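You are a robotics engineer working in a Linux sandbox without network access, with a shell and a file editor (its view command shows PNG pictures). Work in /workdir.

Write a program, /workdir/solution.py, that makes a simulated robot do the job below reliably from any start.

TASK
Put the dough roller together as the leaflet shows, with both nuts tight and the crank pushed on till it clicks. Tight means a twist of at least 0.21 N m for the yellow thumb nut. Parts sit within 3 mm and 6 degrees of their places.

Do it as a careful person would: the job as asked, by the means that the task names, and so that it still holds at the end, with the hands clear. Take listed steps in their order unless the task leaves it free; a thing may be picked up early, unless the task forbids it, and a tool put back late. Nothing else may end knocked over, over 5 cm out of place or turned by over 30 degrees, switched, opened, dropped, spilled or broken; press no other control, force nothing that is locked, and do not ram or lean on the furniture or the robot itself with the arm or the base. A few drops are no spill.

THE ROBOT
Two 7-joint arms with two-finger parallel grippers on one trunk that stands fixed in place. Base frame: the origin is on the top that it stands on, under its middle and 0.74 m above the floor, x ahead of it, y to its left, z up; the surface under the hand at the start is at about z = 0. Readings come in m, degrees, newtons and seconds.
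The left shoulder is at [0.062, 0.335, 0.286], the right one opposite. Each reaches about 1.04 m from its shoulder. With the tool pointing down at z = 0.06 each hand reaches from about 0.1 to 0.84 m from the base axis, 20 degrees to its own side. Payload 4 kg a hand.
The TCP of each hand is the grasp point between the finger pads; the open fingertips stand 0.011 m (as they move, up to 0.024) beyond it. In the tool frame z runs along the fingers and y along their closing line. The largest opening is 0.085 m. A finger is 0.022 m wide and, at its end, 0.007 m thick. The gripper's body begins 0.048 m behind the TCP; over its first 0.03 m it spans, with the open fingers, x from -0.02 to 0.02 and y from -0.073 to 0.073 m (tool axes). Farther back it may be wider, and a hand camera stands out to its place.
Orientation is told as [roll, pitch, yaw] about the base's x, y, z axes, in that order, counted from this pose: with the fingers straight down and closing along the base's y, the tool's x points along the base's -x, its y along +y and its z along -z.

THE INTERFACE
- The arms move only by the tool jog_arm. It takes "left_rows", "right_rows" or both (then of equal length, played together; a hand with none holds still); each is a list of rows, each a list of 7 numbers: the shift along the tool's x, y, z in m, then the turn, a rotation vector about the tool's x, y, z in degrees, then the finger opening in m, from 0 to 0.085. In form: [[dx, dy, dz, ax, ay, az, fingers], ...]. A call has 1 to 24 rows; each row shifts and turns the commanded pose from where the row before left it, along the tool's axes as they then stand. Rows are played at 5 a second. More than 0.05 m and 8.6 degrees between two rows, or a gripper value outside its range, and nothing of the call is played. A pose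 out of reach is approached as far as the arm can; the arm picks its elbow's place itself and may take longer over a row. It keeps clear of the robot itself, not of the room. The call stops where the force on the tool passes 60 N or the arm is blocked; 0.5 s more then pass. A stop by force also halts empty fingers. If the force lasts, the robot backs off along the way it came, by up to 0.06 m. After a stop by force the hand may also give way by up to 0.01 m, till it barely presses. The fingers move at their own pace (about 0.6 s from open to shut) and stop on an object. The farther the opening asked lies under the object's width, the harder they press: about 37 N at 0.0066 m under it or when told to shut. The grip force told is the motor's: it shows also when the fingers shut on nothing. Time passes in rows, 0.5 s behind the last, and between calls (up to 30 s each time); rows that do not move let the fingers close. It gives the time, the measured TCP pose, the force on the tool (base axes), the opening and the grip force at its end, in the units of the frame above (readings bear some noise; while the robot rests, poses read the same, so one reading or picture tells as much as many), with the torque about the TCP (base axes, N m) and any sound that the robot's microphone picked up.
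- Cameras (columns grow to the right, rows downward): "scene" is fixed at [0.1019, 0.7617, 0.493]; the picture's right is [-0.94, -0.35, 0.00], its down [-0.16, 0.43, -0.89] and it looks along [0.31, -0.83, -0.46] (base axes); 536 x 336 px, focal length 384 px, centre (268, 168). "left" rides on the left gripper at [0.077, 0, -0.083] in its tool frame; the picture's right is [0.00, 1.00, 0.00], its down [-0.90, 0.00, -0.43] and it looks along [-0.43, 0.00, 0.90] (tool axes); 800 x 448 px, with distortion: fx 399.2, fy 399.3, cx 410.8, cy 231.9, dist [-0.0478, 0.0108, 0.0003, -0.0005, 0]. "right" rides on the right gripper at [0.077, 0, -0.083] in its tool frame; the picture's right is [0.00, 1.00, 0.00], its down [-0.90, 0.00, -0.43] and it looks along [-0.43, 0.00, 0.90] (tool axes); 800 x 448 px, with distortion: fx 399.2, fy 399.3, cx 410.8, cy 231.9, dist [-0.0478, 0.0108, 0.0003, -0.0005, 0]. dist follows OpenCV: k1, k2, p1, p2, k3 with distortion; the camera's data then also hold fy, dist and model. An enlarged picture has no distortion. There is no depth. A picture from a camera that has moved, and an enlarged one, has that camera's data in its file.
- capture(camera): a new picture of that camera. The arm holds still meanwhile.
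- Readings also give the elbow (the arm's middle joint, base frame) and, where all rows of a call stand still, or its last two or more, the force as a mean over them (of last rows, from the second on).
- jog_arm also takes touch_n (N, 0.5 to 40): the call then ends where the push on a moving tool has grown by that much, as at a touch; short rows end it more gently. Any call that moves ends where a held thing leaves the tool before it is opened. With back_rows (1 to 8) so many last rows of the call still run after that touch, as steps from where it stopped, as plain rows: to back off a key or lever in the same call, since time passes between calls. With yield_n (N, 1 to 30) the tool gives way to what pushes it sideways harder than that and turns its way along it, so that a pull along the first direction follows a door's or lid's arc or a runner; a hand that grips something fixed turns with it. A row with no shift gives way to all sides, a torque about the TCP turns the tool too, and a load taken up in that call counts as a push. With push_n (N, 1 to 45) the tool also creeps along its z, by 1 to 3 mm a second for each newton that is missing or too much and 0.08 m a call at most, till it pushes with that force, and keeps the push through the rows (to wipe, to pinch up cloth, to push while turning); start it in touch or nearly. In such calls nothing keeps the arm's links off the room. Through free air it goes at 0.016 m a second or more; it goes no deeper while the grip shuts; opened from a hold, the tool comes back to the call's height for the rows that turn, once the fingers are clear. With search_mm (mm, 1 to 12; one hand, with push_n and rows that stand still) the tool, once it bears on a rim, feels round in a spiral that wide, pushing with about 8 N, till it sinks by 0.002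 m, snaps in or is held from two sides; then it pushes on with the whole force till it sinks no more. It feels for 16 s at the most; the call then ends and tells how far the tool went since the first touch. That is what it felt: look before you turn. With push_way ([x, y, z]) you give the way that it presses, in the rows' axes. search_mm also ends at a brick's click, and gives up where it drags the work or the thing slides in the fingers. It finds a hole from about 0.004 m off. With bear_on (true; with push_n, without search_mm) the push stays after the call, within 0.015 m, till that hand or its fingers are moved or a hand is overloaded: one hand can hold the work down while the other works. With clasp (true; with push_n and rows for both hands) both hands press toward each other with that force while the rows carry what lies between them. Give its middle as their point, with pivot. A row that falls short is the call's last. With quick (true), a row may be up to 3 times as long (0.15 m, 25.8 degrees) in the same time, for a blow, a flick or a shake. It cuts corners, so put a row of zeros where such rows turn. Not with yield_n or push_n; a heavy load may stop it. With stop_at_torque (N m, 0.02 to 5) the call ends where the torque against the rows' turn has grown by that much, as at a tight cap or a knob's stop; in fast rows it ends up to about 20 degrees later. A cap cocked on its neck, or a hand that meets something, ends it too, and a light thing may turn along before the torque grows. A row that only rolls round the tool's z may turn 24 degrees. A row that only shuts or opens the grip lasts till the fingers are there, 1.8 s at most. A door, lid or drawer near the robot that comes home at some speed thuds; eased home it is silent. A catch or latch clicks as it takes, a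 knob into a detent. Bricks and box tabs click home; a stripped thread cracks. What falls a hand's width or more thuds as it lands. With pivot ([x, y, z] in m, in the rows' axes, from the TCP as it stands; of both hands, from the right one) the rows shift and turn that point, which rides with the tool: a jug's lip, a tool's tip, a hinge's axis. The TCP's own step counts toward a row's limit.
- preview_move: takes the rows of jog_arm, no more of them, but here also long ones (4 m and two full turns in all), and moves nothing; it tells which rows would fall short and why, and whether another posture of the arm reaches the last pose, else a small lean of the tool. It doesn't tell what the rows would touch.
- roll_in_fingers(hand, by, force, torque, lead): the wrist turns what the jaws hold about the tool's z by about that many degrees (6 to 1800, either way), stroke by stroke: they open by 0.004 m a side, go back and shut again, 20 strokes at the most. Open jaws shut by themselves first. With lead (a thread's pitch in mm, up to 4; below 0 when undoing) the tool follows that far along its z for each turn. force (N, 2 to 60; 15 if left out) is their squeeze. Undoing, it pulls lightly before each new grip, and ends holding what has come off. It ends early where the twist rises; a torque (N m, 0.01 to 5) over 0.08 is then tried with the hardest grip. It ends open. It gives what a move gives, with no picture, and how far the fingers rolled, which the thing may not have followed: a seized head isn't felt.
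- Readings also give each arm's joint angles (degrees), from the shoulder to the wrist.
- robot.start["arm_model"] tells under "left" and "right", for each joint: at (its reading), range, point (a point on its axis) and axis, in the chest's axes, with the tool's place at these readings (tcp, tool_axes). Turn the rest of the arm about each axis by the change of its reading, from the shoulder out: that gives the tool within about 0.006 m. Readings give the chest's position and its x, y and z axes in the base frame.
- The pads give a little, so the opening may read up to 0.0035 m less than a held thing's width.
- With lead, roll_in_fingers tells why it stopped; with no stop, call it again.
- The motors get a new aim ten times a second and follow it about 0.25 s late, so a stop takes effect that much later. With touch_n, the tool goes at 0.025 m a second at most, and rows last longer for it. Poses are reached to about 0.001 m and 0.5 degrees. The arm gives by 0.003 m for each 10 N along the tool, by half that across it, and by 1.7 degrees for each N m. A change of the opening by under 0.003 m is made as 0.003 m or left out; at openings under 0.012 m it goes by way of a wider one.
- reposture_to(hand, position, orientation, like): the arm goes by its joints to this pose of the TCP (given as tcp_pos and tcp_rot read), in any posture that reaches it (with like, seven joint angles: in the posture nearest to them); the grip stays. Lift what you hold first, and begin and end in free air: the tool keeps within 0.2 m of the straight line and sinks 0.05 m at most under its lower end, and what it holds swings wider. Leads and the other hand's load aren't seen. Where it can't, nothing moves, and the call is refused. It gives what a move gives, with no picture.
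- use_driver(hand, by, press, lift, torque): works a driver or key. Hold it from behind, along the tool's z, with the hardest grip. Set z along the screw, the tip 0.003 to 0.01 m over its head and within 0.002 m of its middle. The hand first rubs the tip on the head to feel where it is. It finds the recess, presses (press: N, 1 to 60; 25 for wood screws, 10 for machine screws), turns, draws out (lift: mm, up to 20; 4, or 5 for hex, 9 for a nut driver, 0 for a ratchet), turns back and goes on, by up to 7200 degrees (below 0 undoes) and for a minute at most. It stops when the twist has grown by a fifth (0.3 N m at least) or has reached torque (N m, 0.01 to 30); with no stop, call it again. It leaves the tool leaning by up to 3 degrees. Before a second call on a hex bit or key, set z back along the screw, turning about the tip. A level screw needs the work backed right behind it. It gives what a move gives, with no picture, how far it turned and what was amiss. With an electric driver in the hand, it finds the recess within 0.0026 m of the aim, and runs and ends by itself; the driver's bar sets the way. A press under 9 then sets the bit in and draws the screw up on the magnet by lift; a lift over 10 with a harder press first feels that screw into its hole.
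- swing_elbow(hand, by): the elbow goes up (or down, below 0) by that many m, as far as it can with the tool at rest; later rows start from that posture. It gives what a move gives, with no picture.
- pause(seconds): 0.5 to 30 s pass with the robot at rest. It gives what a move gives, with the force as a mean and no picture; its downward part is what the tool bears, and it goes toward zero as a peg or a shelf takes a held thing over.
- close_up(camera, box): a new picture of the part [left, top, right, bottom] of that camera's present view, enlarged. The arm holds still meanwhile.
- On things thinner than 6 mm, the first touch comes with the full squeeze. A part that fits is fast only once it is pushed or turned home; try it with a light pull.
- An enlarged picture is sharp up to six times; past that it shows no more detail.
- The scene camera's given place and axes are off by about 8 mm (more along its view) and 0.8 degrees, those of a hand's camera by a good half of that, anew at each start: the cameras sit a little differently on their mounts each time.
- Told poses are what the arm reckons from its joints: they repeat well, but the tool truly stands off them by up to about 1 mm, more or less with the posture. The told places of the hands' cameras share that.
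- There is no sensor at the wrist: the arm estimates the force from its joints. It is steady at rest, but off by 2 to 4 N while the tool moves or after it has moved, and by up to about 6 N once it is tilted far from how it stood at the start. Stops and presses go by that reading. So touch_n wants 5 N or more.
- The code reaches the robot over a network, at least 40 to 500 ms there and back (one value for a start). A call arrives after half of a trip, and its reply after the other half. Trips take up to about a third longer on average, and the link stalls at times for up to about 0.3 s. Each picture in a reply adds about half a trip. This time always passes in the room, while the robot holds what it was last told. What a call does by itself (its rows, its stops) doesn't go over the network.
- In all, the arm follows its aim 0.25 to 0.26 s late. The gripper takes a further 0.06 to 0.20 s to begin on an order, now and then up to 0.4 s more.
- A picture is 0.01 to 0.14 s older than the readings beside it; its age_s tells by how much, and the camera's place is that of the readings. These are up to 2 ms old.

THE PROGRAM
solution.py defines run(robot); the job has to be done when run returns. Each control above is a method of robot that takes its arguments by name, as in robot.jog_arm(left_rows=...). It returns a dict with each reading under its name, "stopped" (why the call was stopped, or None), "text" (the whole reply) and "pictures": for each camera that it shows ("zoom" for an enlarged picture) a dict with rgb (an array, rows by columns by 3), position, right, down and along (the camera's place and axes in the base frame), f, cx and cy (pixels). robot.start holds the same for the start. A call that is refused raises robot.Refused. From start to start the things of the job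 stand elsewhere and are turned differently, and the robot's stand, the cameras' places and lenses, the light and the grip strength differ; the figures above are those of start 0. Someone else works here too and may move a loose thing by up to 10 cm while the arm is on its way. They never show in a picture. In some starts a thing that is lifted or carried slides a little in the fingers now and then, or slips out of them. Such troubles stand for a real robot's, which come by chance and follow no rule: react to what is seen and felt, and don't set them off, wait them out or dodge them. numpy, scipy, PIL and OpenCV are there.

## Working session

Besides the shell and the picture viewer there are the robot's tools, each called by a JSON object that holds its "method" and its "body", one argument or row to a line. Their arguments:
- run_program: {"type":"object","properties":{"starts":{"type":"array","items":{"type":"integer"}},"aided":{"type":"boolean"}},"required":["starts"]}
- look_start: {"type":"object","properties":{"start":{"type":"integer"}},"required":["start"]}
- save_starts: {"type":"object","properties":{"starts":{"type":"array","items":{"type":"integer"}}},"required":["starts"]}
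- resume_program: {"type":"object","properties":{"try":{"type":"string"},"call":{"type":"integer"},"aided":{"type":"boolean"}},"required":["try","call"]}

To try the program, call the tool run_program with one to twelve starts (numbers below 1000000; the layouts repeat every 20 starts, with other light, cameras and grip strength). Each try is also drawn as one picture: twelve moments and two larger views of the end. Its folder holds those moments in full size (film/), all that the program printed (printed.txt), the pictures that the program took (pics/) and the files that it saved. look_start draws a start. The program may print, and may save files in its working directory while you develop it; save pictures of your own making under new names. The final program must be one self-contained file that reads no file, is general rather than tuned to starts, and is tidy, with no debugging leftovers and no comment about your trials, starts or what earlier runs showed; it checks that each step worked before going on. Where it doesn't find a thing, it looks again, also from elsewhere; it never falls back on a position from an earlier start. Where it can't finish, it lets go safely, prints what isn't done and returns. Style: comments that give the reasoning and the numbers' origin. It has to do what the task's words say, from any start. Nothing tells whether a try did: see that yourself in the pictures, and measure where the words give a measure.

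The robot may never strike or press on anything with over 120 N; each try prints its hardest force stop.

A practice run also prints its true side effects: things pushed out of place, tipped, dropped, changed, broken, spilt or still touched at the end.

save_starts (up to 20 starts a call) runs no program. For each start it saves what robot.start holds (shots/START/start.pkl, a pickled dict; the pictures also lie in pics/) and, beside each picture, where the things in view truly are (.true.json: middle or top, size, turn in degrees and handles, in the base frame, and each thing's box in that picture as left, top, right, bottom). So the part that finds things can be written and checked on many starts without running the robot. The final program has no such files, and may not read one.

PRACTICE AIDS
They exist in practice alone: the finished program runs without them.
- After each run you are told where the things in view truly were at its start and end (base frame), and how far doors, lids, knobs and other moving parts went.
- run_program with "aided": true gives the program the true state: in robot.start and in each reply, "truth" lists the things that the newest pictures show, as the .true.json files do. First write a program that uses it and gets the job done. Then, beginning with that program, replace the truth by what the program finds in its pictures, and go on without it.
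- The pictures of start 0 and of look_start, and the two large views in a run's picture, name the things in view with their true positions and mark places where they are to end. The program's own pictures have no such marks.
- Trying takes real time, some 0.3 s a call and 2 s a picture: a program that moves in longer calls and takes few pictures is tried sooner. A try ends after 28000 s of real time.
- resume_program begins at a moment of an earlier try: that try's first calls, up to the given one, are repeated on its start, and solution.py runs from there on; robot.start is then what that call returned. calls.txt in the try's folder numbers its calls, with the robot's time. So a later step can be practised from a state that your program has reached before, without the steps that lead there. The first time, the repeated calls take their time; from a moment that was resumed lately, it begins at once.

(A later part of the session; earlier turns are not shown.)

```bash
cd /workdir && cat src/i_hand.py
```

```text
# ---------------------------------------------------------------- taking and placing

class Moved(Trouble):
    """The part is no longer where it was seen."""


def grip_slack(tool, pose, mm, degrees):
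    """Slack for fit: the pads hold a part flat between them, so it can only slide and swivel in their plane."""
    shifts, turns = tool[:3, :3] * [mm * MM, 0.4 * MM, mm * MM], tool[:3, :3] * np.radians([0.5, degrees, 0.5])
    return np.block([[shifts, np.cross(turns.T, pose[:3, 3] - tool[:3, 3]).T], [np.zeros((3, 3)), turns]])


class Handling:
    """One part's way from the table to its seat, for the parts that are simply lowered into it."""

    def __init__(self, survey, step, plan):
        self.survey, self.cell, self.step, self.plan = survey, survey.cell, step, plan
        self.arm, self.part, self.grip = plan.take.arm, plan.take.part, plan.take.grip
        self.kind = self.part.kind
        # The frame as this arm and its camera reckon it.
        self.frame = self.cell.frame
        # The poses by which the hand gets back to free air, the nearest last.
        self.way_out, self.helpers_way_out = [], []
        # Whether the part has left its place, whether it has been brought to the frame, and whether the hand has felt
        # it go home there.
        self.shifted = self.brought = self.felt_home = False
        self.reseatings = 0

    def carry_out(self):
        """Tells whether the part is mounted; if not, it has been laid ready for another grip."""
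        self.pick()
        self.shifted = True
        if self.plan.goal is None:
            self.set_down(self.plan.table_pose)
            return False
        self.approach()
        self.seat()
        self.withdraw()
        if not self.verify():
            raise Trouble(f'the {self.kind.name} is not in its seat')
        return True

    def recover(self):
        """After a trouble: free the hand and bring it clear. Tells whether the part is mounted after all."""
        arm = self.arm
        # Fingers that have lost a part take a moment to shut.
        self.cell.settle()
        if arm.load and arm.opening < 0.0015:
            self.survey.upset.add(self.kind)
            arm.load = None
        if arm.load and self.felt_home:
            self.let_go()
        if not arm.load and arm.order == 0:
            arm.set_opening(arm.opening + 2 * RELEASE)
        self.withdraw()
        if self.brought:
            self.survey.check_frame()
        if arm.load:
            self.put_back()
        return self.brought and self.part not in self.cell.loose and self.verify()

    # ---- on the table

    def enter(self, tool, newtons=10, step=0.005):
        """Go on among things, by feel, and remember the way back. Tells whether nothing was touched."""
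        self.way_out.append(self.arm.pose)
        return self.arm.feel(tool, newtons, step)

    def withdraw(self):
        while self.way_out:
            self.arm.line(self.way_out.pop(), 0.012)

    def pick(self):
        cell, arm, part = self.cell, self.arm, self.part
        cell.take_turn(arm)
        arm.set_opening(self.grip.width + 2 * self.plan.take.clearance)
        cell.travel(arm, raised(part.pose @ self.grip.pose, HOVER))
        self.descend()
        # Someone may have moved it meanwhile. From so near the fingers hide much, so a doubt is settled from above.
        if not self.survey.still_there(arm.look(), part):
            self.withdraw()
            self.descend()
        cell.loose.remove(part)
        self.close()
        self.withdraw()
        self.see_load(arm.look(apply(arm.pose @ arm.held, self.kind.shape.corners)))
        self.check_grip()

    def descend(self):
        """Look at the part from just above it, and bring the open fingers down round it."""
        arm, part, planned = self.arm, self.part, self.part.pose
        self.survey.notice([arm.look()], part)
        if part not in self.cell.loose or not self.kind.same(part.pose, planned, 0.005, 6):
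            raise Moved(f'the {self.kind.name} lies otherwise than it seemed')
        tool = part.pose @ self.grip.pose
        self.way_out = [raised(tool, HOVER + 0.01)]
        arm.line(raised(tool, 0.045))
        if not arm.feel(tool, 10, 0.005):
            part.doubtful = True
            raise Trouble(f'the fingers met something beside the {self.kind.name}')

    def close(self):
        self.arm.set_opening(0)
        self.check_grip()
        self.arm.load, self.arm.held = self.part, inv(self.grip.pose)

    def holding(self):
        # The pads give by up to 3.5 mm.
        return -0.0045 < self.arm.opening - self.grip.width < 0.002

    def check_grip(self):
        if not self.holding():
            raise Trouble(f'the {self.kind.name} is not between the fingers as meant')

    def let_go(self):
        self.arm.set_opening(self.grip.width + 2 * RELEASE)
        self.arm.load = None

    def see_load(self, view):
        """Measure how the part sits in the fingers. It may have slid down, so the fit is begun lower as well; then
        from all round, in case it has settled on a neighbouring edge. Tells whether it still sits about as taken."""
        arm, tool = self.arm, self.arm.pose
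        view.screens = self.cell.bodies()

        def fitted(start, reach_mm):
            return fit([view], self.kind.shape, start, grip_slack(tool, start, 2.5, 3), reach_mm)

        pose, quality = fitted(tool @ arm.held, 4)
        slides = [shift(z=-slid) for slid in (0.005, 0.01)]
        swivels = [tool @ shift(x) @ turn(y=angle) @ inv(tool) for x in (0, 0.002, -0.002) for angle in (0, 3, -3)]
        for moves, reach_mm in ((slides, 4), (swivels, 1.5)):
            best = max((fitted(move @ pose, reach_mm) for move in moves), key=lambda found: found[1])
            if best[1] > quality + 0.05:
                pose, quality = best
        # A tenth of an outline falls on edges by chance; where the part truly is, more than a third does.
        if quality < 0.2:
            return False
        arm.held = inv(tool) @ pose
        return True

    def put_back(self):
        """Set the part down where it came from or, if there is no way to there, on a free spot."""
        cell, arm, pose = self.cell, self.arm, self.part.pose
        cell.take_turn(arm)
        if cell.route(arm, raised(pose @ inv(arm.held), HOVER)) is None:
            rest = self.kind.rests[-1 if self.kind in ROLLERS else self.kind.rank(pose)]
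            layings = Planner(cell, self.step, collections.Counter()).layings(self.plan.take, rest)
            pose = min(layings, key=lambda laying: laying[0], default=(0, pose))[1]
        self.set_down(pose)

    def set_down(self, pose):
        arm, part = self.arm, self.part
        self.cell.travel(arm, raised(pose @ inv(arm.held), HOVER))
        straight = self.see_load(arm.look(apply(arm.pose @ arm.held, self.kind.shape.corners)))
        tool = pose @ inv(arm.held)
        self.way_out = [raised(tool, HOVER)]
        arm.line(raised(tool, 0.03))
        arm.feel(raised(tool, -0.002), 7, 0.003)
        part.doubtful = self.kind.rank(pose) != self.kind.rank(part.pose) or not (straight and self.holding())
        part.pose = pose
        self.let_go()
        self.cell.loose.append(part)
        self.withdraw()
        self.survey.notice([arm.look()], part)

    # ---- at the frame

    def see_both(self):
        """The part and the frame in one picture, so that the camera's and the arm's errors are the same for both."""
        arm = self.arm
        corners = apply(arm.pose @ arm.held, self.kind.shape.corners)
        margins = itertools.product((-0.02, 0.02), (-0.02, 0.02), (0, -0.03))
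        view = arm.look(np.vstack([corners + margin for margin in margins]))
        self.check_grip()
        if not self.see_load(view):
            raise Trouble(f'the {self.kind.name} has turned in the fingers')
        if not self.see_frame(view):
            self.see_frame(arm.look())

    def see_frame(self, view):
        """Tells whether the picture holds enough of the frame's outline to go by."""
        view.screens = [part.body for part in self.cell.mounted] + [(self.kind.shape, self.arm.pose @ self.arm.held)]
        if len(outline(view, FRAME, self.frame)[0]) < 25:
            return False
        frame, quality = fit([view], FRAME, self.frame, spread(2, 0.7, 0.1, 0.3), 4)
        if quality < 0.3:
            raise Trouble('the frame is not where it was')
        self.frame = frame
        return True

    def tool_for(self, offset_mm):
        return self.frame @ at(*offset_mm) @ self.plan.goal @ inv(self.arm.held)

    def off_seat(self):
        """How far (mm, frame's axes) the held part is from its seat."""
        return ((inv(self.frame) @ self.arm.pose @ self.arm.held)[:3, 3] - self.plan.goal[:3, 3]) / MM

    def approach(self):
        first, *others = self.step.waypoints
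        self.cell.travel(self.arm, self.tool_for(first))
        self.brought = True
        self.see_both()
        self.arm.line(self.tool_for(first), 0.01)
        for waypoint in others:
            if not self.enter(self.tool_for(waypoint)):
                raise Trouble(f'the {self.kind.name} did not get to its seat')
            self.see_both()
            self.arm.home_in(self.tool_for(waypoint))

    def insert(self, offset_mm, way, short_mm):
        """Bring the part along that way (frame's axes) to this offset, or so much short of its seat at least.

        The clearances are about as small as the arm's errors, so it may catch on a rim and need feeling in."""
        def arrived():
            self.check_grip()
            return -self.off_seat() @ way < short_mm

        self.way_out.append(self.arm.pose)
        for _ in range(3):
            self.arm.feel(self.tool_for(offset_mm), 9)
            if arrived():
                return
            self.arm.press(self.frame[:3, :3] @ way, 10, search_mm=3)
            if arrived():
                return
        raise Trouble(f'the {self.kind.name} stuck on its way in')

    def seat(self):
        slide = self.plan.slide / MM
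        self.insert((0, 0, slide or -2), -Z, max(slide + 2.5, self.step.slide))
        self.let_go()
        self.felt_home = True

    # ---- checking

    def likely_poses(self):
        """Where the part may be, in the frame's axes: in its seat, or stuck above it."""
        return [at(0, 0, z) @ self.plan.goal for z in np.arange(0, self.step.waypoints[-1][2], 7)]

    def inspect(self):
        """The part's pose in the frame's axes, as pictures from the side show it, or None."""
        cell, kind, goal = self.cell, self.kind, self.plan.goal
        middle = apply(cell.frame @ goal, kind.shape.middle)
        facing = heading(cell.frame) - 90 * (np.sign(goal[1, 3]) or self.arm.side)
        poses = [vantage(middle, 0.22 + kind.shape.radius, facing + swing, elevation)
                 for elevation in (40, 55) for swing in (30, -30, 0, 60, -60)]
        window = cube(middle, kind.shape.radius + 0.025)
        views = (view for arm in (self.arm, cell.other(self.arm)) for view in self.survey.look_from(arm, poses, window))
        empty = 0
        for view in itertools.islice(views, 5):
            view.screens = [part.body for part in cell.mounted] + [(kind.shape, cell.frame @ goal)]
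            frame, quality = fit([view], FRAME, cell.frame, spread(3, 0.7, 0.1, 0.7), 8)
            if quality > 0.4:
                cell.move_frame(frame)
                evidences = [Evidence(view, kind.shade, cell.bodies())]
                found = [judged(evidences, kind, frame @ pose, 5, spread(2, 3, 2, 2)) for pose in self.likely_poses()]
                best = max(found, key=lambda sighting: sighting.score + sighting.sharpness)
                if best.score + best.sharpness > 0.65:
                    return inv(frame) @ best.pose
                empty += evidences[0].shows(kind.shape, best.pose) and best.score + best.sharpness < 0.4
            # Two pictures of an empty seat outweigh what the hand has felt.
            if empty == 2:
                self.felt_home = False
                break
        return None

    def in_place(self, pose):
        # A picture places a part to about 1.5 mm; one that has caught on something is off by far more.
        return self.kind.same(pose, self.plan.goal, 0.004, 6)

    def verify(self):
        """Tells whether the part is mounted; one that is seen short of its seat is taken again and seated."""
        while (pose := self.inspect()) is not None and not self.in_place(pose):
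            self.reseatings += 1
            if self.reseatings > 3:
                raise Hopeless(f'the {self.kind.name} does not go home')
            self.reseat(pose)
        if pose is None and not self.felt_home:
            self.survey.upset.add(self.kind)
            return False
        self.part.pose = self.cell.frame @ self.plan.goal
        self.cell.mounted.append(self.part)
        return True

    def reseat(self, pose):
        cell, arm = self.cell, self.arm
        self.frame, self.felt_home = cell.frame, False
        tool = cell.frame @ pose @ self.grip.pose
        cell.take_turn(arm)
        arm.set_opening(self.grip.width + 2 * RELEASE)
        cell.travel(arm, self.frame @ at(*self.step.waypoints[0]) @ self.plan.goal @ self.grip.pose)
        if not (self.enter(tool @ shift(z=-0.03)) and self.enter(tool)):
            raise Trouble(f'the fingers do not get at the {self.kind.name}')
        self.close()
        self.seat()
        self.withdraw()


class Dragging(Handling):
    """A fallen part that no grip fits, as it lies against something, is drawn out under the shut fingertips."""

    def carry_out(self):
        arm, part = self.arm, self.part
        tool, way = part.pose @ self.grip.pose, (self.plan.table_pose - part.pose)[:3, 3]
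        self.cell.take_turn(arm)
        arm.set_opening(0)
        self.cell.travel(arm, tool @ shift(z=-HOVER))
        # From here on it is unsure where and how it lies.
        part.doubtful = True
        if self.enter(tool @ shift(z=-0.01), 7):
            arm.feel(raised(tool, -0.008), 6, 0.003)
        # 8 N: twice what the force reading may be off by, and the pads hold better than the table.
        arm.jog(arm.rows(shift(*way) @ arm.pose, 0.004), push_n=8, push_way=(-Z @ arm.pose[:3, :3]).tolist())
        self.way_out = [shift(*way) @ tool @ shift(z=-HOVER)]
        part.pose = self.plan.table_pose
        self.survey.last_seen[self.kind] = part.middle
        self.withdraw()
        return False


class Screwing(Handling):
    """A thumb nut: M8, so 1.25 mm a turn. The thread takes it 7.5 mm above the plate."""

    PITCH, THREAD = 1.25, 7.5

    def roll(self, degrees, torque):
        """Tells whether the twist rose to the torque."""
        arm = self.arm
        reply = self.cell.act('roll_in_fingers', hand=arm.name, by=degrees, lead=self.PITCH, torque=torque)
        arm.order = arm.opening
        self.way_out = [raised(arm.pose, 0.05)]
        if 'nothing' in (reply['stopped'] or ''):
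            raise Trouble('the nut has come off its stud')
        return 'twist' in (reply['stopped'] or '')

    def seat(self):
        self.insert((0, 0, 0), -Z, self.THREAD + 2.5)
        # Perched on the stud's chamfer, 1.5 mm too high, it would topple as the fingers open. So it is felt in.
        for _ in range(3):
            self.arm.press(-Z, 10, search_mm=2)
            if self.off_seat()[2] < self.THREAD + 1:
                break
        self.check_grip()
        self.arm.load = None
        # It runs down with some 0.05 N m, in six turns.
        if not any(self.roll(720, 0.15) for _ in range(4)):
            raise Trouble('the nut does not come down on the plate')
        # Above some 0.4 N m the pads slip on the knob, which does no harm; a second try proves what it holds.
        self.roll(40, 0.35)
        if not any(self.roll(20, torque) for torque in (0.27, 0.23)):
            raise Trouble('the nut does not hold the twist asked for')
        self.felt_home = True

    def in_place(self, pose):
        return self.felt_home and super().in_place(pose)


class Cranking(Handling):
    """The crank falls off the shaft till it has clicked, so it is pushed home in the grip. The frame slides at some
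    25 N, which is not much more than the click may take, so the other hand holds it down meanwhile."""

    PLAY = 2.5 * MM

    def seat(self):
        arm = self.arm
        self.cell.sounds.clear()
        self.insert((0, -1, 0), Y, 5)
        self.hold_down()
        self.push_home()
        self.way_out = [arm.pose @ shift(z=-0.04)]
        # The push has moved the roller to the end of its play between the blocks: draw it back to the middle.
        arm.home_in(shift(*self.frame[:3, 1] * -self.PLAY) @ arm.pose)
        self.let_go()

    def hold_down(self):
        """Press on the top plate's handle with the other hand's shut fingers, leaning away from the crank."""
        cell, helper = self.cell, self.cell.other(self.arm)
        # It keeps clear of all the postures in which the crank is pushed on and let go.
        stops = [self.arm.solve(self.tool_for((0, along, 0)) @ shift(z=-lift))
                 for along in (5, -35) for lift in (0, 0.04)]
        others = np.vstack([self.arm.outline_balls()]
                           + [np.vstack(self.arm.balls(joints)) for joints in stops if joints is not None])
        rated = []
        for lean, yaw in itertools.product((0, 15, 30), range(0, 360, 45)):
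            tool = (self.frame @ at(SLOT_X, 12, POST_TOP + HANDLE_TOP) @ turn(x=-lean) @ turn(z=yaw) @ TOOL_DOWN
                    @ shift(z=-fingertip(0)))
            if helper.solve(tool) is not None and (joints := helper.solve(raised(tool, 0.04))) is not None:
                gap = cell.gap(helper, joints, cell.bodies(), others, 0.0)
                rated.append((min(gap, 0.02) - lean / 10000, tool))
        merit, tool = max(rated, key=lambda found: found[0], default=(0, None))
        if merit > 0.005:
            helper.set_opening(0)
            cell.travel(helper, raised(tool, 0.04))
            self.helpers_way_out = [raised(tool, 0.04)]
            helper.feel(raised(tool, -0.006), 7)
            helper.press(-Z, 25, bear_on=True)

    def push_home(self):
        way = self.frame[:3, 1]
        # The wrist gives no more than some 30 N in this posture.
        for newtons in (16, 21, 26, 30):
            self.arm.press(way, newtons)
            self.felt_home = any('snap' in sound or 'click' in sound for sound in self.cell.sounds)
            # Farther than this, the frame is sliding.
            if self.felt_home or self.off_seat()[1] > 12:
                break
        self.arm.press(way, 2)
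        if not self.felt_home:
            raise Trouble('the crank did not click')

    def withdraw(self):
        super().withdraw()
        while self.helpers_way_out:
            self.cell.other(self.arm).line(self.helpers_way_out.pop(), 0.012)

    def likely_poses(self):
        """Once let go, it swings down by its own weight."""
        return [at(SLOT_X, CRANK_SEAT, LOWER_AXIS) @ turn(y=angle) for angle in range(-60, 61, 10)]

    def in_place(self, pose):
        return self.felt_home and np.linalg.norm(pose[:3, 3] - self.plan.goal[:3, 3]) < 0.004

    def reseat(self, pose):
        raise Hopeless('the crank does not sit where it should')
```

```bash
cd /workdir && grep -v -e 'notice' -e 'capture' runs/041_start120/log.txt | cut -c1-260 | sed -n '1,140p' | tail -95
```

```text
  #35 t83 rep r   [279.8  -2.3 307.6] [  0.1   0.  -40.5] F [ 0.  -1.1 -1.2] M [0.07 0.   0.16] w 85.1 0.0 J [54 12 -3 92  1 75 83] 
  #37 close_up {'camera': 'right', 'box': [135, 47, 689, 357]}
  #38 t89 rep r   [ 390.5 -253.8  358.7] [   0.     0.  -110.1] F [-0.2 -0.5 -1.8] M [ 0.1   0.09 -0.04] w 85.1 0.1 J [15  4  2 93  0 83 57] 
  #39 t92 rep r   [ 299.9 -468.7  399.9] [ -0.2   0.2 180. ] F [0.  1.4 0.6] M [-0.25 -0.04  0.09] w 85.1 0.2 J [-24  -5   6  94   0  91  30] 
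  #40 t94 rep l   [400.2 326.8 378.7] [ -0.2  -0.4 131.4] F [-0.9  1.7  0.6] M [-0.26 -0.03  0.12] w 85.1 0.1 J [ 2  4  1 90  0 87 48] 
  #41 t97 rep l   [403.1 124.7 347.7] [-0.2 -0.5 82.9] F [ 0.5  3.  -0.1] M [-0.56  0.17  0.01] w 85.1 0.0 J [30 12 -1 85  1 83 66] 
  #42 t99 rep l   [280.3 -69.9 307.9] [ 0.1 -0.3 34.5] F [-0.6  1.2  0.5] M [-0.07  0.18  0.05] w 85.1 0.0 J [62 21  2 81  0 79 85] 
  #44 close_up {'camera': 'left', 'box': [149, 48, 669, 339]}
  #45 t108 rep l   [352.3 -82.9 307.5] [  0.1  -0.1 124.5] F [-0.6  2.3  1.4] M [-0.36 -0.04  0.12] w 85.1 0.0 J [54 28 -1 70  0 82  1] 
  #47 close_up {'camera': 'left', 'box': [161, 60, 679, 350]}
  #48 t113 rep l   [304.  -11.8 311.5] [  0.2  25.4 124.5] F [-1.2  2.8 -0.8] M [-0.39 -0.28 -0.16] w 85.1 0.1 J [ 51  -1  -2 112  -2  43   3] 
  #50 close_up {'camera': 'left', 'box': [185, 99, 638, 353]}
  #51 t120 rep l   [ 375.2 -115.6  291.8] [  0.  -12.5 124.4] F [-0.4  2.2  1. ] M [-0.44  0.08  0.06] w 85.1 0.0 J [ 54  45  -1  43   1 104   1] 
  #53 close_up {'camera': 'left', 'box': [145, 33, 703, 345]}
  #54 t128 rep l   [366.2 -10.2 308.1] [   0.    -0.1 -145.7] F [-0.1  2.3  0.7] M [-0.15 -0.09  0.09] w 85.1 0.1 J [ 49  21   2  81  -1  79 -81] 
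  #56 close_up {'camera': 'left', 'box': [187, 66, 640, 319]}
SNAP s0 56
  #57 t165 rep l   [426.3 271.9 364.6] [   0.2    0.  -162.9] F [ 0.4  0.6 -1.4] M [-0.09 -0.08 -0.01] w 85.1 0.0 J [ 12   8   4  88  -1  85 -25] 
  #58 t169 rep l   [300.5 469.2 400. ] [   0.2    0.1 -179.9] F [-0.6  1.5 -1.2] M [-0.19 -0.1  -0.03] w 85.1 0.1 J [-24  -5   6  94   0  91  30] 
  #59 t171 jog r 2  [ 300.6 -468.3  399.9] [  -0.1    0.1 -179.9] F [-0.1  1.5  0.6] M [-0.25 -0.04  0.08] w 25.9 0.1 J  
  #60 t174 rep r   [ 439.4 -337.3  275. ] [ -7.9 -12.7 171. ] F [0.4 1.  0.7] M [-0.34 -0.02 -0.04] w 25.9 0.0 J [-6 20  2 89 -9 83  1] 
  #61 t176 rep r   [ 450.3 -148.4  107. ] [ -0.1 -29.7 155.6] F [0.7 1.1 1.3] M [-0.19  0.07  0.33] w 25.9 0.2 J [ 12  46   0  84 -18  75 -28] 
  #64 t184 jog r 1  [ 450.5 -150.1   82.2] [ -0.5 -30.2 155.8] F [0.5 1.2 0.3] M [-0.41 -0.18  0.19] w 25.9 0.0 J  
  #65 t186 jog r 9 {'touch_n': 10} [ 450.8 -150.2   38.2] [ -0.1 -29.8 155.6] F [-0.2  0.7 -0.5] M [-0.18 -0.06  0.07] w 25.9 0.0 J  
  #68 t192 jog r 2  [ 451.6 -150.    38.6] [  0.2 -30.  155.3] F [0.  1.2 1.7] M [-0.2   0.07  0.01] w 5.9 29.7 J  
  #69 t194 jog r 7  [ 450.7 -149.8  117.6] [  0.2 -29.8 155.4] F [-0.5  0.4 -1.4] M [-0.14  0.12  0.  ] w 5.9 29.7 J  
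  #71 close_up {'camera': 'right', 'box': [0, 155, 419, 390]}
    fit see_load feed table q 0.74 moved [0.41 0.46 0.01] [ 0.12 -0.09 -0.06]
  #72 t200 rep r   [388.5 -22.6 320.3] [   0.2    0.1 -161. ] F [ 0.4  1.1 -1.6] M [-0.26  0.06  0.02] w 5.9 29.9 J [ 42  19  -1  80   1  80 -24] 
  #73 t202 rep r   [424.8  92.2 223.5] [   2.9   18.6 -142.3] F [-1.3  0.1 -1.1] M [ 0.09 -0.33  0.01] w 5.9 30.2 J [ 52  26  -1  91  12  46 -23] 
  #74 t205 rep r   [359.  219.9 157.6] [   4.5   34.1 -116.2] F [-1.6  0.2 -1.3] M [ 0.02 -0.42 -0.07] w 5.9 29.3 J [ 63  33   0 102  23  11 -22] 
  #75 t208 rep r   [228.1 288.3 122.4] [  2.5  47.7 -93.8] F [47.4 -6.3  5.2] M [-0.64 -0.57 -1.38] w 5.9 30.5 J [ 72  40   2 113  28 -22 -17] 
SKIP the right arm stopped on its way: None
  #77 t215 rep r   [422.9 142.9 189.9] [   3.8   26.7 -131.8] F [-1.9  0.7 -0.7] M [-0.03 -0.36 -0.1 ] w 5.9 30.0 J [ 57  30   1  97  14  28 -20] 
  #78 t218 rep r   [393.2 -28.  319.7] [   0.1   -0.2 -160.6] F [1.1 1.  0.1] M [-0.14  0.16  0.01] w 5.9 29.6 J [ 44  20   3  80  -1  80 -22] 
  #79 t221 rep r   [ 450.3 -148.8  107.3] [  0.2 -30.1 155.6] F [-0.2 -0.1  0.2] M [ 0.01 -0.02  0.05] w 5.9 29.9 J [ 12  46   0  84 -18  76 -28] 
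  #81 close_up {'camera': 'right', 'box': [0, 155, 416, 388]}
    fit see_load feed table q 0.71 moved [-0.59  0.42 -0.28] [0.42 1.37 0.02]
  #82 t225 jog r 2  [ 449.8 -149.6   67.3] [ -0.2 -28.4 155.8] F [-0.5 -0.1 -0.2] M [-0.12 -0.04  0.12] w 5.9 29.7 J  
  #83 t228 jog r 11 {'touch_n': 7} [ 450.8 -149.6   38.7] [  0.1 -28.7 155.7] F [-0.6  0.8  4.8] M [-0.05 -0.11  0.16] w 5.9 29.4 J  
  #84 t230 jog r 2  [ 450.9 -149.6   38.6] [  0.1 -28.7 155.6] F [ 0.5  0.4 -0.3] M [ 0.04 -0.02  0.17] w 14.1 0.0 J  
  #85 t232 jog r 6  [ 449.8 -151.   106.1] [  0.1 -28.6 155.7] F [-0.5  0.6  1.8] M [-0.27 -0.16 -0.05] w 14.1 0.1 J  
  #88 t243 rep r   [ 439.6 -341.2  274.9] [ -8.7 -12.1 170.8] F [0.5 0.6 0.3] M [0.04 0.07 0.1 ] w 14.1 0.1 J [-8 20  2 90 -9 82  2] 
  #89 t246 rep r   [ 300.6 -469.2  400.3] [  -0.1   -0.1 -179.9] F [-0.8 -0.9  0.8] M [ 0.04 -0.02  0.08] w 14.1 0.1 J [-29  -5   1  94   0  91  30] 
  #90 t247 jog l 2  [300.7 469.1 399.9] [   0.1    0.1 -179.9] F [-0.6  1.6 -1.2] M [-0.19 -0.07 -0.03] w 82.5 0.0 J  
  #91 t250 rep l   [495.8 256.  275.2] [  9.  14. 118.] F [0.1 3.6 0.6] M [-0.61 -0.07  0.17] w 82.5 0.0 J [  0  21   3  89 -18  73  72] 
  #92 t254 rep l   [492.8 -30.9 101.7] [ 0.1 29.8 65.8] F [1.4 1.6 0.4] M [-0.29  0.3   0.09] w 82.5 0.2 J [ 25  46   2  84 -38  56 114] 
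  #95 t258 jog l 1  [492.8 -30.6  77.7] [ 0.1 30.  65.8] F [-0.6  1.2  0.7] M [-0.41 -0.14  0.17] w 82.5 0.1 J  
  #96 t262 jog l 10 {'touch_n': 10} [493.1 -30.4  32.4] [-0.3 30.2 65.7] F [ 1.3  0.7 -0.4] M [-0.26 -0.06 -0.04] w 82.5 0.1 J  
  #99 t267 jog l 2  [493.  -30.2  32.3] [-0.2 30.2 65.7] F [1.3 0.7 0. ] M [-0.25 -0.12 -0.05] w 62.2 31.0 J  
  #100 t269 jog l 7  [493.4 -30.8 112.4] [ 0.1 29.6 65.9] F [ 1.4  2.5 -0.8] M [-0.39  0.08 -0.2 ] w 62.2 30.0 J  
  #102 close_up {'camera': 'left', 'box': [112, 0, 731, 347]}
    fit see_load feed table q 0.9 moved [-0.24 -0.29  1.03] [0.26 0.12 0.27]
  #103 t276 rep l   [394.1 208.  327. ] [-11.8  -3.5  82.5] F [ 1.   2.1 -0.4] M [-0.35  0.28 -0.17] w 62.2 30.7 J [ 28  -1   2 105   8  66  69] 
  #104 t278 rep l   [386.2 328.2 231.5] [ -0.8 -32.3  91.1] F [-1.2  1.7  1.4] M [-0.49 -0.04 -0.01] w 62.2 31.1 J [ 28  16   1 112  30  70  47] 
  #105 t281 rep l   [396.4 420.7 199.5] [  0.3 -59.6  89.7] F [-0.9  1.2  0.3] M [-0.21  0.    0.17] w 62.2 30.9 J [ 27  34   0 119  53  75  25] 
  #107 close_up {'camera': 'left', 'box': [114, 0, 731, 346]}
    fit see_load feed table q 0.71 moved [ 0.52  0.28 -0.48] [-0.06  0.02 -0.23]
  #108 t285 jog l 2  [397.  421.9 159.9] [  0.6 -59.9  89.4] F [-0.9  2.1  1.7] M [-0.76  0.21  0.16] w 62.2 31.1 J  
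  #109 t288 jog l 11 {'touch_n': 7} [397.1 421.2 130.1] [  0.6 -59.9  89.4] F [-1.2  1.9  4.8] M [-0.5  0.1  0.2] w 62.2 31.1 J  
  #110 t289 jog l 2  [397.  421.2 129.2] [  0.2 -59.5  89.7] F [-0.7  1.7  2.4] M [-0.53  0.14  0.24] w 69.9 0.0 J  
  #111 t292 jog l 6  [396.3 421.7 200.2] [  0.5 -59.8  89.9] F [0.3 1.7 2.1] M [-0.45  0.16  0.1 ] w 69.9 0.1 J  
  #114 t297 rep l   [388.4 425.7 186. ] [-10.8 -34.1 143.1] F [-1.5  1.5  1.1] M [-0.75 -0.14  0.05] w 69.9 0.0 J [  8  29   1 104  27  74  20] 
  #115 t299 rep l   [469.8 439.1 236.6] [   0.    -6.3 -179.9] F [0.  1.9 0.1] M [-0.52 -0.06  0.01] w 69.9 0.1 J [-14  24   0  90   1  72  14] 
  #117 close_up {'camera': 'left', 'box': [114, 83, 719, 422]}
  #118 t307 rep l   [400.2 370.2 236.1] [-0.1 -6.7 89.8] F [ 0.6  1.5 -0.2] M [-0.32  0.24  0.09] w 69.9 0.1 J [ -3   9  -3 111   8  60  87] 
  #120 close_up {'camera': 'left', 'box': [119, 82, 722, 420]}
  #121 t318 rep l   [400.8 507.9 235.6] [  0.2  -6.4 -90.1] F [-1.   0.4  1.3] M [-0.1  -0.26 -0.05] w 69.9 0.1 J [-32  17   0 101  -6  66 -55] 
  #123 close_up {'camera': 'left', 'box': [114, 81, 719, 420]}
EXAMINE feed table [400. 440.  62.] -> feed table [399.74 441.35  62.  ] 3 0
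    TRUTH feed table [0.4, 0.441, 0.062] -91.0 90
  #124 t327 jog l 2  [400.8 507.8 235.7] [  0.2  -6.4 -90.1] F [-1.   0.6  1.5] M [-0.12 -0.25 -0.05] w 85.1 0.1 J  
  #125 t330 rep l   [411.8 611.  319.9] [   0.1   -0.1 -101.6] F [-0.1  1.5  0.6] M [-0.2   0.02  0.  ] w 85.1 0.0 J [-37  19   2  80  -1  80 -39] 
  #126 t333 rep l   [401.  456.9  93.5] [ -0.1 -44.8 -89.6] F [1.8 2.  0.3] M [-0.1   0.3  -0.15] w 85.1 0.0 J [-45  47   1  99 -32  72 -24] 
  #129 t338 jog l 2  [400.2 458.9  68.2] [  0.2 -45.3 -89.8] F [0.4 2.9 0.3] M [-0.44  0.07 -0.1 ] w 85.1 0.2 J  
  #130 t340 jog l 9 {'touch_n': 10} [399.5 458.7  23.2] [  0.2 -45.3 -90.4] F [2.3 2.2 0.9] M [-0.3   0.28 -0.17] w 85.1 0.1 J  
  #133 t346 jog l 2  [399.4 458.3  23.8] [  0.1 -45.  -90.2] F [1.  3.6 1.1] M [-0.4   0.06 -0.16] w 68.1 30.1 J  
  #134 t348 jog l 7  [400.9 459.2 103.4] [ -0.5 -45.  -89.3] F [ 0.6  1.3 -0.4] M [-0.3  -0.04 -0.32] w 68.1 30.5 J  
  #136 close_up {'camera': 'left', 'box': [243, 238, 619, 448]}
    fit see_load feed table q 0.8 moved [ 0.23 -0.44 -0.09] [ 0.52  0.22 -0.17]
  #137 t353 rep l   [401.4 458.2 143.2] [ -0.6 -45.  -89.2] F [ 0.3  2.2 -1.4] M [-0.21 -0.03 -0.29] w 68.1 30.5 J [-44  42   2  97 -31  79 -28] 
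  #138 t357 rep l   [580.  421.2  94.4] [  26.9   -0.9 -105.4] F [-1.3  2.  -0.9] M [-0.24 -0.08 -0.14] w 68.1 30.6 J [-19  34   0 113 -56  19  -4] 
REFUSED reposture_to it found no way there; nothing moved {'position': array([0.53, 0.47, 0.17]), 'like': array([  7.53,  26.67,   0.  , 128.38, -83.05, -40.56,  21.2 ])}
SKIP reposture_to was refused: it found no way there; nothing moved
  #141 t364 rep l   [400.7 458.5  93.7] [  0.3 -45.7 -90. ] F [ 0.6  1.1 -1.3] M [-0.18 -0.17 -0.1 ] w 68.1 30.9 J [-46  48   1  98 -32  73 -24] 
  #143 close_up {'camera': 'left', 'box': [245, 240, 615, 448]}
    fit see_load feed table q 0.8 moved [ 0.31 -0.08  0.18] [ 0.1   0.03 -0.09]
  #144 t368 jog l 2  [400.  458.5  53.4] [  0.4 -45.7 -89.6] F [ 0.7  1.6 -0.4] M [-0.2  -0.02  0.04] w 68.1 30.7 J  
  #145 t372 jog l 11 {'touch_n': 7} [400.2 459.2  23.6] [  0.1 -45.4 -89.7] F [0.7 2.  2. ] M [0.01 0.07 0.03] w 68.1 30.9 J  {'stopped': "stopped in row 11 (left hand): the force on the tool changed by as much as was asked; the commanded pose now lies on the 
  #146 t373 jog l 2  [400.2 459.2  23.6] [  0.2 -45.4 -89.7] F [0.5 1.9 1.5] M [0.02 0.03 0.03] w 76.2 0.2 J  
  #147 t375 jog l 6  [399.1 458.8  93.4] [  0.2 -45.3 -89.7] F [0.8 1.4 0.2] M [-0.23 -0.01 -0.37] w 76.2 0.1 J  
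SKIP no plan to lay on 2
SKIP no plan to lay on 4
  #150 t382 rep l   [416.6 604.9 320.1] [   0.2   -0.1 -145.7] F [-0.6  0.5 -0.8] M [-0.13  0.04  0.02] w 76.2 0.1 J [-38  20  -1  80   0  80   4] 
  #151 t385 rep l   [300.4 468.8 400.4] [  -0.3    0.2 -179.9] F [1.  1.3 0.3] M [-0.02  0.19  0.04] w 76.2 0.0 J [-30  -5   0  94   0  91  30] 
```

```bash
cd /workdir && cat src/f_cell.py src/d_arm.py
```

```text
# ---------------------------------------------------------------- the workplace

# The mast between the arms (mm): its round foot, its neck, its bracket and its pole, which leans back by 12 degrees.
MAST = Shape([*[box((-x, x), (-y, y), (0, 48)) for x, y in ((47, 30), (30, 47), (40, 40))],
              box((-38, 38), (-28, 28), (48, 85)), box((-130, 74), (-27, 27), (84, 108)),
              *[box((-15 - 0.21 * z, 36 - 0.21 * z), (-16, 16), (z, z + 140)) for z in range(108, 800, 140)]])


class Cell:
    """The robot, and what is known of the things around it."""

    def __init__(self, robot):
        self.robot, self.reading, self.still = robot, robot.start, False
        self.arms = [Arm(self, name) for name in ('left', 'right')]
        self.frame = self.table = None
        self.walls, self.fixtures = [], [(MAST, np.eye(4))]
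        self.loose, self.mounted, self.sounds = [], [], []

    def act(self, control, **arguments):
        try:
            self.reading = getattr(self.robot, control)(**arguments)
        except self.robot.Refused as refusal:
            raise Trouble(f'{control} was refused: {refusal}') from refusal
        self.still = False
        if self.reading.get('heard'):
            self.sounds.append(str(self.reading['heard']))
        return self.reading

    def settle(self):
        """The arm creeps for a second after a move, and a picture is older than its readings."""
        if not self.still:
            self.act('pause', seconds=1.2)
            self.still = True

    def other(self, arm):
        return self.arms[arm is self.arms[0]]

    def bodies(self, without=None):
        frame = [] if self.frame is None else [(FRAME, self.frame)]
        return self.fixtures + frame + [part.body for part in self.loose + self.mounted if part is not without]

    def move_frame(self, pose):
        for part in self.mounted:
            part.pose = levelled(pose) @ inv(self.frame) @ part.pose
        self.frame = levelled(pose)

    def assembly(self):
        """The frame with all that has been mounted, as one shape."""
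        added = [Solid(apply(inv(self.frame) @ part.pose, solid.corners) / MM, solid.rounding / MM, solid.shade)
                 for part in self.mounted for solid in part.kind.shape.solids]
        return Shape(FRAME.solids + added)

    def set_table(self, limits):
        """The walls rise where the table ends, on the right and on the far side."""
        self.table = limits
        right, far = limits[0, 1] / MM, limits[1, 0] / MM
        self.walls = [(Shape([box((-1000, 1000), (right - 200, right), (0, 1500)),
                              box((far, far + 200), (-1000, 1000), (0, 1500))]), np.eye(4))]
        for arm in self.arms:
            arm.park_at(max(arm.side * 0.47, limits[0, 1] + 0.14))

    def on_table(self, point, margin=0.015):
        return np.all(point[:2] > self.table[0] + margin) and np.all(point[:2] < self.table[1] - margin)

    def gap(self, arm, joints, bodies, others, opening=None, tool=None):
        """How far the arm at these joints keeps from the bodies, from the other arm's balls and from itself."""
        near, far, hand = arm.balls(joints, opening, tool)
        # The links' outlines are known less well than the hand's, hence 10 mm more for them. The column's lower part
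        # stands still, so a thing may lie against it.
        links = np.vstack([near[near[:, 2] > 0.2], far]) + [0, 0, 0, 0.01]
        whole = np.vstack([links, hand])
        return min(gap_to_bodies(whole, bodies + self.walls), gap_to_balls(whole, others) - 0.01,
                   gap_to_balls(hand, near) - 0.01, (far[:, 2] - far[:, 3]).min() - 0.01)

    def passing_gap(self, arm, joints, bodies, others):
        """The gap of the arm and its load on their way, the table included, and where the tool is then."""
        tool = arm.chain(joints)[2]
        near, _, hand = arm.balls(joints, tool=tool)
        gap = min(self.gap(arm, joints, bodies, others), (hand[:, 2] - hand[:, 3]).min())
        if arm.load:
            load = placed(tool @ arm.held, arm.load.kind.balls)
            gap = min(gap, gap_to_bodies(load, bodies + self.walls), gap_to_balls(load, np.vstack([others, near])),
                      load[:, 2].min())
        return gap, tool[:3, 3]

    @staticmethod
    def detours(arm, start, goal):
        """Postures to go round things by: over either end, and drawn in high above the table between them."""
        stops = [arm.solve(arm.park)]
        for end in (start, goal):
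            stops += [arm.solve(raised(arm.chain(end)[2], by)) for by in (0.04, 0.1, 0.2, 0.3)]
            stops.append(end - arm.senses * [0, 10, 0, 0, 0, 0, 0])
        drawn_in = ((0.45, 0.32), (0.3, 0.32), (0.35, 0.45), (0.17, 0.42))
        for share, (reach, z) in itertools.product((0, 0.5, 1), drawn_in):
            between = start + share * (goal - start)
            bearing = turn(z=between[0] * arm.senses[0])
            stop = arm.solve(shift(*arm.shoulder[:2], z) @ bearing @ shift(reach) @ turn(z=180) @ TOOL_DOWN)
            if stop is not None:
                stops += [np.append(stop[:6], between[6]), np.append(stop[:4], between[4:])]
        return [stop for stop in stops if stop is not None]

    def route(self, arm, target):
        """The postures by which the arm best gets through free air to the target, or None."""
        if (goal := arm.solve(target)) is None:
            return None
        bodies, others = self.bodies(), self.other(arm).outline_balls()
        stops = np.array([arm.joints, goal, *self.detours(arm, arm.joints, goal)])
        places = [arm.chain(joints)[2][:3, 3] for joints in stops]
        ends = [self.passing_gap(arm, joints, bodies, others) for joints in stops[:2]]

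        def free(joints, margin):
            # Near an end that is tighter than the margin, the way may be as tight.
            gap, place = self.passing_gap(arm, joints, bodies, others)
            allowed = [at_end - 0.003 + 4 * margin * np.linalg.norm(place - end) for at_end, end in ends]
            return gap >= min(margin, *allowed) and off_singular(joints) > min(8, off_singular(stops[0]) - 1)

        @functools.cache
        def clear(first, second, margin):
            turns = np.abs(stops[second] - stops[first])
            way = np.linspace(stops[first], stops[second], int(turns[:6].max() / 2 + turns[6] / 12) + 2)
            return all(free(joints, margin) for offset in range(4) for joints in way[offset::4])

        # 30 mm leave room for a load that hangs askew; less is taken only where there is no other way.
        for margin in (0.03, 0.018, 0.008):
            # A swing takes two seconds, and one more for each 20 degrees; the tool's way counts too, so that it stays
            # short and low. Legs are checked as they come up.
            costs = 2 + cdist(stops, stops, 'chebyshev') / 20 + cdist(places, places) / 0.05
            while (following := dijkstra(costs, indices=1, return_predecessors=True)[1])[0] >= 0:
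                path = [0]
                while path[-1] != 1:
                    path.append(following[path[-1]])
                legs = sorted(map(sorted, itertools.pairwise(path)))
                if (leg := next((leg for leg in legs if not clear(*leg, margin)), None)) is None:
                    return stops[path[1:]]
                costs[leg, leg[::-1]] = 0
        return None

    def reach(self, arm, target):
        """Bring the hand to the target if there is a way; tells whether there was."""
        if (stops := self.route(arm, target)) is None:
            return False
        for joints in stops:
            if np.abs(joints - arm.joints).max() > 3:
                arm.swing(joints)
        if np.linalg.norm(arm.pose[:3, 3] - target[:3, 3]) > 0.003:
            arm.line(target)
        return True

    def travel(self, arm, target):
        if not self.reach(arm, target):
            raise Trouble(f'no clear way for the {arm.name} hand')

    def send_home(self, arm):
        if np.linalg.norm(arm.pose[:3, 3] - arm.park[:3, 3]) > 0.02:
            self.travel(arm, arm.park)

    def take_turn(self, arm):
        """One arm works at a time; the other waits at its side."""
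        self.send_home(self.other(arm))

    def unfold(self):
        """From any starting posture to the parking places, above the 0.27 m of the leaflet."""
        for arm in self.arms:
            arm.line(raised(arm.pose, max(0.39 - arm.pose[2, 3], 0)))
        # The hand that is farther out to its side goes first, so that it is out of the other's way.
        for arm in sorted(self.arms, key=lambda arm: -arm.side * arm.pose[1, 3]):
            arm.reposture(arm.park, arm.solve(arm.park))


# ---------------------------------------------------------------- the arms

class Trouble(Exception):
    """Something did not go as meant."""


class Hopeless(Trouble):
    """A trouble that another try will not mend."""


WIDE = 0.085
# The tool's pose at orientation [0, 0, 0], and the hand camera's in the tool's axes.
TOOL_DOWN = np.diag([-1.0, 1.0, -1.0, 1.0])
CAMERA_LEAN = 25.5
CAMERA = shift(0.077, 0, -0.083) @ turn(y=-CAMERA_LEAN) @ turn(z=90)
PICTURE_SIZE = np.array([800, 448])


@functools.cache
def hand_balls(opening_mm):
    """The gripper and its camera in the tool's axes. The links' sizes (mm) are those of a Robotiq 2F-85."""
    inner, tip = opening_mm / 2, fingertip(opening_mm * MM) / MM
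    hinge = np.array([inner + 7.5, tip - 44.5])
    knuckle, pivot = hinge + [18, -6.5], np.array([30.6, -83])
    swing = np.radians(-7.4 + 46 * (85 - opening_mm) / 85)
    crank = pivot + 31.8 * np.array([np.cos(swing), np.sin(swing)])
    links = [((inner + 3.7, tip - 3.7), (inner + 3.7, tip - 34), 3.7, (-7.5, 0, 7.5)),
             ((inner + 6.5, tip - 22), hinge + [2, 0], 6, (-5, 5)), (hinge, knuckle, 7, (-7, 7)),
             (knuckle, crank, 8, (-6, 6)), (crank, pivot, 9, (-5, 5)), (hinge, (13.2, -77), 7, (-13, 0, 13))]
    balls = [beads((x, side * start[0], start[1]), (x, side * end[0], end[1]), radius)
             for start, end, radius, xs in links for x in xs for side in (1, -1)]
    balls += [beads((0, -12, -60), (0, 12, -60), 12), beads((0, -22, -82), (0, 22, -82), 21),
              beads((0, -8, -115), (0, 8, -115), 38),
              beads((50, 0, -110), (78, 0, -95), 20), beads((60, -30, -147), (60, 30, -147), 20), [[-38, 0, -99, 23]]]
    return np.vstack(balls) * MM


def vantage(point, distance, azimuth, elevation):
    """The tool's pose at which its camera looks at the point from that far, along that bearing and so steeply down."""
    pose = turn(z=azimuth) @ turn(y=elevation + CAMERA_LEAN - 90) @ TOOL_DOWN
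    return shift(*(point - apply(pose @ CAMERA, [0, 0, distance]))) @ pose


def off_singular(joints):
    """Degrees from the postures in which the arm can neither move every way nor feel forces: those with a straight
    wrist, and either an upright upper arm or a forearm rolled by a quarter turn."""
    return np.hypot(joints[5], min(abs(joints[1]), abs(90 - abs(joints[4]))))


class Arm:
    """One arm with its hand and camera. It is always used with joint 3 at zero: that keeps the elbow up, over the
    table and away from the walls."""

    # Some degrees inside the joints' ranges; beyond about 130 degrees of joint 7 the arm swings its elbow out.
    LOWEST = np.array([-165, -110, -90, 12, -90, -110, -132])
    HIGHEST = np.array([165, 110, 90, 141, 90, 113, 132])

    def __init__(self, cell, name):
        self.cell, self.name, self.side = cell, name, 1 if name == 'left' else -1
        start = cell.robot.start
        model = start['arm_model'][name]
        self.pivots = np.add(model['point'], start['chest position'])
        self.axes, self.model_joints = np.array(model['axis']), np.array(model['at'])
        self.model_tool = shift(*np.add(model['tcp'], start['chest position']))
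        self.model_tool[:3, :3] = Rotation.from_matrix(np.array(model['tool_axes']).T).as_matrix()
        # With all joints at zero the arm stands straight up, which shows its lengths and each joint's sense.
        pivots, axes, tool = self.chain(np.zeros(7))
        self.senses = np.sign(axes.sum(1))
        self.shoulder = np.append(pivots[0, :2], pivots[1, 2])
        self.lengths = np.diff([*pivots[1::2, 2], tool[2, 3]])
        self.straight = tool[:3, :3]
        self.lens = start['pictures'][name]
        self.optics, self.table_hue = NOMINAL_OPTICS, None
        # The opening last asked of the fingers.
        self.order = WIDE
        # What the hand carries, and that part's pose in the tool's axes.
        self.load = self.held = None
        self.park_at(self.shoulder[1])

    def park_at(self, y):
        """Where the hand waits: well above the things on the table, with joint 7 near the middle of its range."""
        self.park = shift(0.30, y, 0.40) @ turn(z=180) @ TOOL_DOWN

    def reading(self, what):
        return np.array(self.cell.reading[f'{self.name}_{what}'])

    @property
    def pose(self):
        pose = shift(*self.reading('tcp_pos'))
        pose[:3, :3] = Rotation.from_euler('xyz', self.reading('tcp_rot'), degrees=True).as_matrix()
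        return pose @ TOOL_DOWN

    @property
    def joints(self):
        return self.reading('joint angles')

    @property
    def opening(self):
        return float(np.clip(self.reading('grip_width'), 0, WIDE))

    def chain(self, joints):
        """The joints' pivots and axes, and the tool's pose."""
        pose, pivots, axes = np.eye(4), [], []
        for pivot, axis, angle in zip(self.pivots, self.axes, joints - self.model_joints):
            pivots.append(apply(pose, pivot))
            axes.append(pose[:3, :3] @ axis)
            link = turn(*axis * angle)
            link[:3, 3] = pivot - link[:3, :3] @ pivot
            pose = pose @ link
        return np.array(pivots), np.array(axes), pose @ self.model_tool

    def solve(self, pose):
        """Joint angles for the tool's pose, or None where it is out of reach."""
        upper, fore, hand = self.lengths
        x, y, z = apply(pose, [0, 0, -hand]) - self.shoulder
        cosine = (x * x + y * y + z * z - upper ** 2 - fore ** 2) / (2 * upper * fore)
        if abs(cosine) > 1:
            return None
        bend = np.arccos(cosine)
        lift = np.arctan2(np.hypot(x, y), z) - np.arctan2(fore * np.sin(bend), upper + fore * cosine)
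        bearing = np.arctan2(y, x)
        forearm = turn(z=np.degrees(bearing)) @ turn(y=np.degrees(lift + bend))
        wrist = forearm[:3, :3].T @ pose[:3, :3] @ self.straight.T
        way = 1 if wrist[0, 2] >= 0 else -1
        angles = [bearing, lift, 0, bend, np.arctan2(way * wrist[1, 2], way * wrist[0, 2]),
                  way * np.arccos(np.clip(wrist[2, 2], -1, 1)), np.arctan2(way * wrist[2, 1], -way * wrist[2, 0])]
        joints = np.degrees(angles) * self.senses
        in_range = np.all((joints >= self.LOWEST) & (joints <= self.HIGHEST))
        return joints if in_range and off_singular(joints) > 10 else None

    def balls(self, joints, opening=None, tool=None):
        """The arm in three lots: its column and upper arm, its forearm and wrist, its hand."""
        pivots, _, reckoned = self.chain(joints)
        tool = reckoned if tool is None else tool
        shoulder, elbow, wrist = self.shoulder, pivots[3], pivots[5]
        near = np.vstack([beads(shoulder * [1, 1, 0], shoulder, 0.05), beads(shoulder, elbow, 0.05),
                          [[*shoulder, 0.07]]])
        far = np.vstack([[[*elbow, 0.07], [*wrist, 0.06]], beads(elbow, wrist, 0.045),
                         beads(wrist, apply(tool, [0, 0, -0.16]), 0.044)])
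        return near, far, placed(tool, hand_balls(round((self.opening if opening is None else opening) / MM)))

    def outline_balls(self):
        """The whole arm as it stands now."""
        return np.vstack(self.balls(self.joints, tool=self.pose))

    # ---- moving

    def jog(self, rows, **how):
        """Play the rows; tells whether they ran to their end."""
        for first in range(0, len(rows), 24):
            if self.cell.act('jog_arm', **{f'{self.name}_rows': rows[first:first + 24]}, **how)['stopped']:
                return False
        return True

    def rows(self, target, step):
        """Rows along the straight line to the target, each of this length and 8 degrees at the most."""
        start = self.pose
        way, twist = target[:3, 3] - start[:3, 3], rotvec(inv(start) @ target)
        count = int(max(np.linalg.norm(way) / step, np.linalg.norm(twist) / 8)) + 1
        return [[*map(float, way / count @ (start @ turn(*twist * k / count))[:3, :3]), *map(float, twist / count),
                 self.order] for k in range(count)]

    def line(self, target, step=0.025):
        """A straight move through free air. Rows count from the arm's aim, which lies ahead of it after a push."""
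        for _ in range(3):
            if not self.jog(self.rows(target, step)):
                break
            if np.linalg.norm(self.pose[:3, 3] - target[:3, 3]) < 0.003:
                return
        if self.cell.reading['stopped'] or np.linalg.norm(self.pose[:3, 3] - target[:3, 3]) > 0.006:
            raise Trouble(f"the {self.name} hand stopped short: {self.cell.reading['stopped']}")

    def home_in(self, target):
        """A short exact move. Friction leaves the hand up to a millimetre off its aim, so the rest is made up for."""
        for _ in range(4):
            if np.linalg.norm(self.pose[:3, 3] - target[:3, 3]) < 0.55 * MM:
                break
            self.line(target, 0.01)

    def feel(self, target, newtons=8, step=0.004):
        """A slow straight move that ends at a touch; tells whether it got there without one."""
        return self.jog(self.rows(target, step), touch_n=newtons)

    def hold_still(self, rows=1, **how):
        return self.jog([[0, 0, 0, 0, 0, 0, self.order]] * rows, **how)

    def press(self, way, newtons, **how):
        """Creep along that way (base axes) till the push is so great."""
        self.hold_still(4, push_n=newtons, push_way=(way @ self.pose[:3, :3]).tolist(), **how)

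    def set_opening(self, opening):
        self.order = float(np.clip(opening, 0, WIDE))
        self.hold_still(2)

    def reposture(self, target, joints):
        orientation = Rotation.from_matrix((target @ TOOL_DOWN)[:3, :3]).as_euler('xyz', degrees=True)
        reply = self.cell.act('reposture_to', hand=self.name, position=target[:3, 3].tolist(),
                              orientation=orientation.tolist(), like=joints.tolist())
        if reply['stopped'] or np.linalg.norm(self.pose[:3, 3] - target[:3, 3]) > 0.01:
            raise Trouble(f"the {self.name} arm stopped on its way: {reply['stopped']}")

    def swing(self, joints):
        """Turn all joints evenly to these angles. The robot keeps its tool near the straight line, so it would cut
        across a wide arc; an arc is therefore taken in pieces that bulge by 35 mm at the most. It may refuse to turn
        the wrist by half a turn at once, so that is done in pieces too."""
        for count in itertools.count(int(np.abs(joints - self.joints).max() / 150) + 1):
            stops = np.linspace(self.joints, joints, 2 * count + 1)
            tools = np.array([self.chain(stop)[2] for stop in stops])
            places = tools[:, :3, 3]
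            if np.linalg.norm(places[1::2] - (places[:-1:2] + places[2::2]) / 2, axis=1).max() < 0.035:
                break
        for tool, stop in zip(tools[2::2], stops[2::2]):
            self.reposture(tool, stop)

    # ---- looking

    def look(self, points=None):
        """A picture from the hand's camera; given points, one enlarged to hold them."""
        self.cell.settle()
        if points is None:
            picture = self.cell.robot.capture(camera=self.name)['pictures'][self.name]
        else:
            local = apply(inv(self.pose @ CAMERA @ self.optics.mount), points)
            pixels = local[:, :2] / np.maximum(local[:, 2:], 0.02) * self.lens['f'] + [self.lens['cx'], self.lens['cy']]
            low, high = np.clip([pixels.min(0), pixels.max(0)], 0, PICTURE_SIZE)
            half = PICTURE_SIZE / 2 * np.clip(((high - low) / PICTURE_SIZE).max(), 1 / 6, 1)
            middle = np.clip((low + high) / 2, half, PICTURE_SIZE - half)
            window = [int(round(edge)) for edge in (*middle - half, *middle + half)]
            picture = self.cell.robot.close_up(camera=self.name, box=window)['pictures']['zoom']
        view = View(picture, self.optics, self.table_hue)
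        view.robot = np.vstack([arm.outline_balls() for arm in self.cell.arms])
        # The camera's own housing is behind its lens.
        view.robot = view.robot[np.linalg.norm(view.robot[:, :3] - view.told[:3, 3], axis=1) > view.robot[:, 3] + 0.02]
        return view
```

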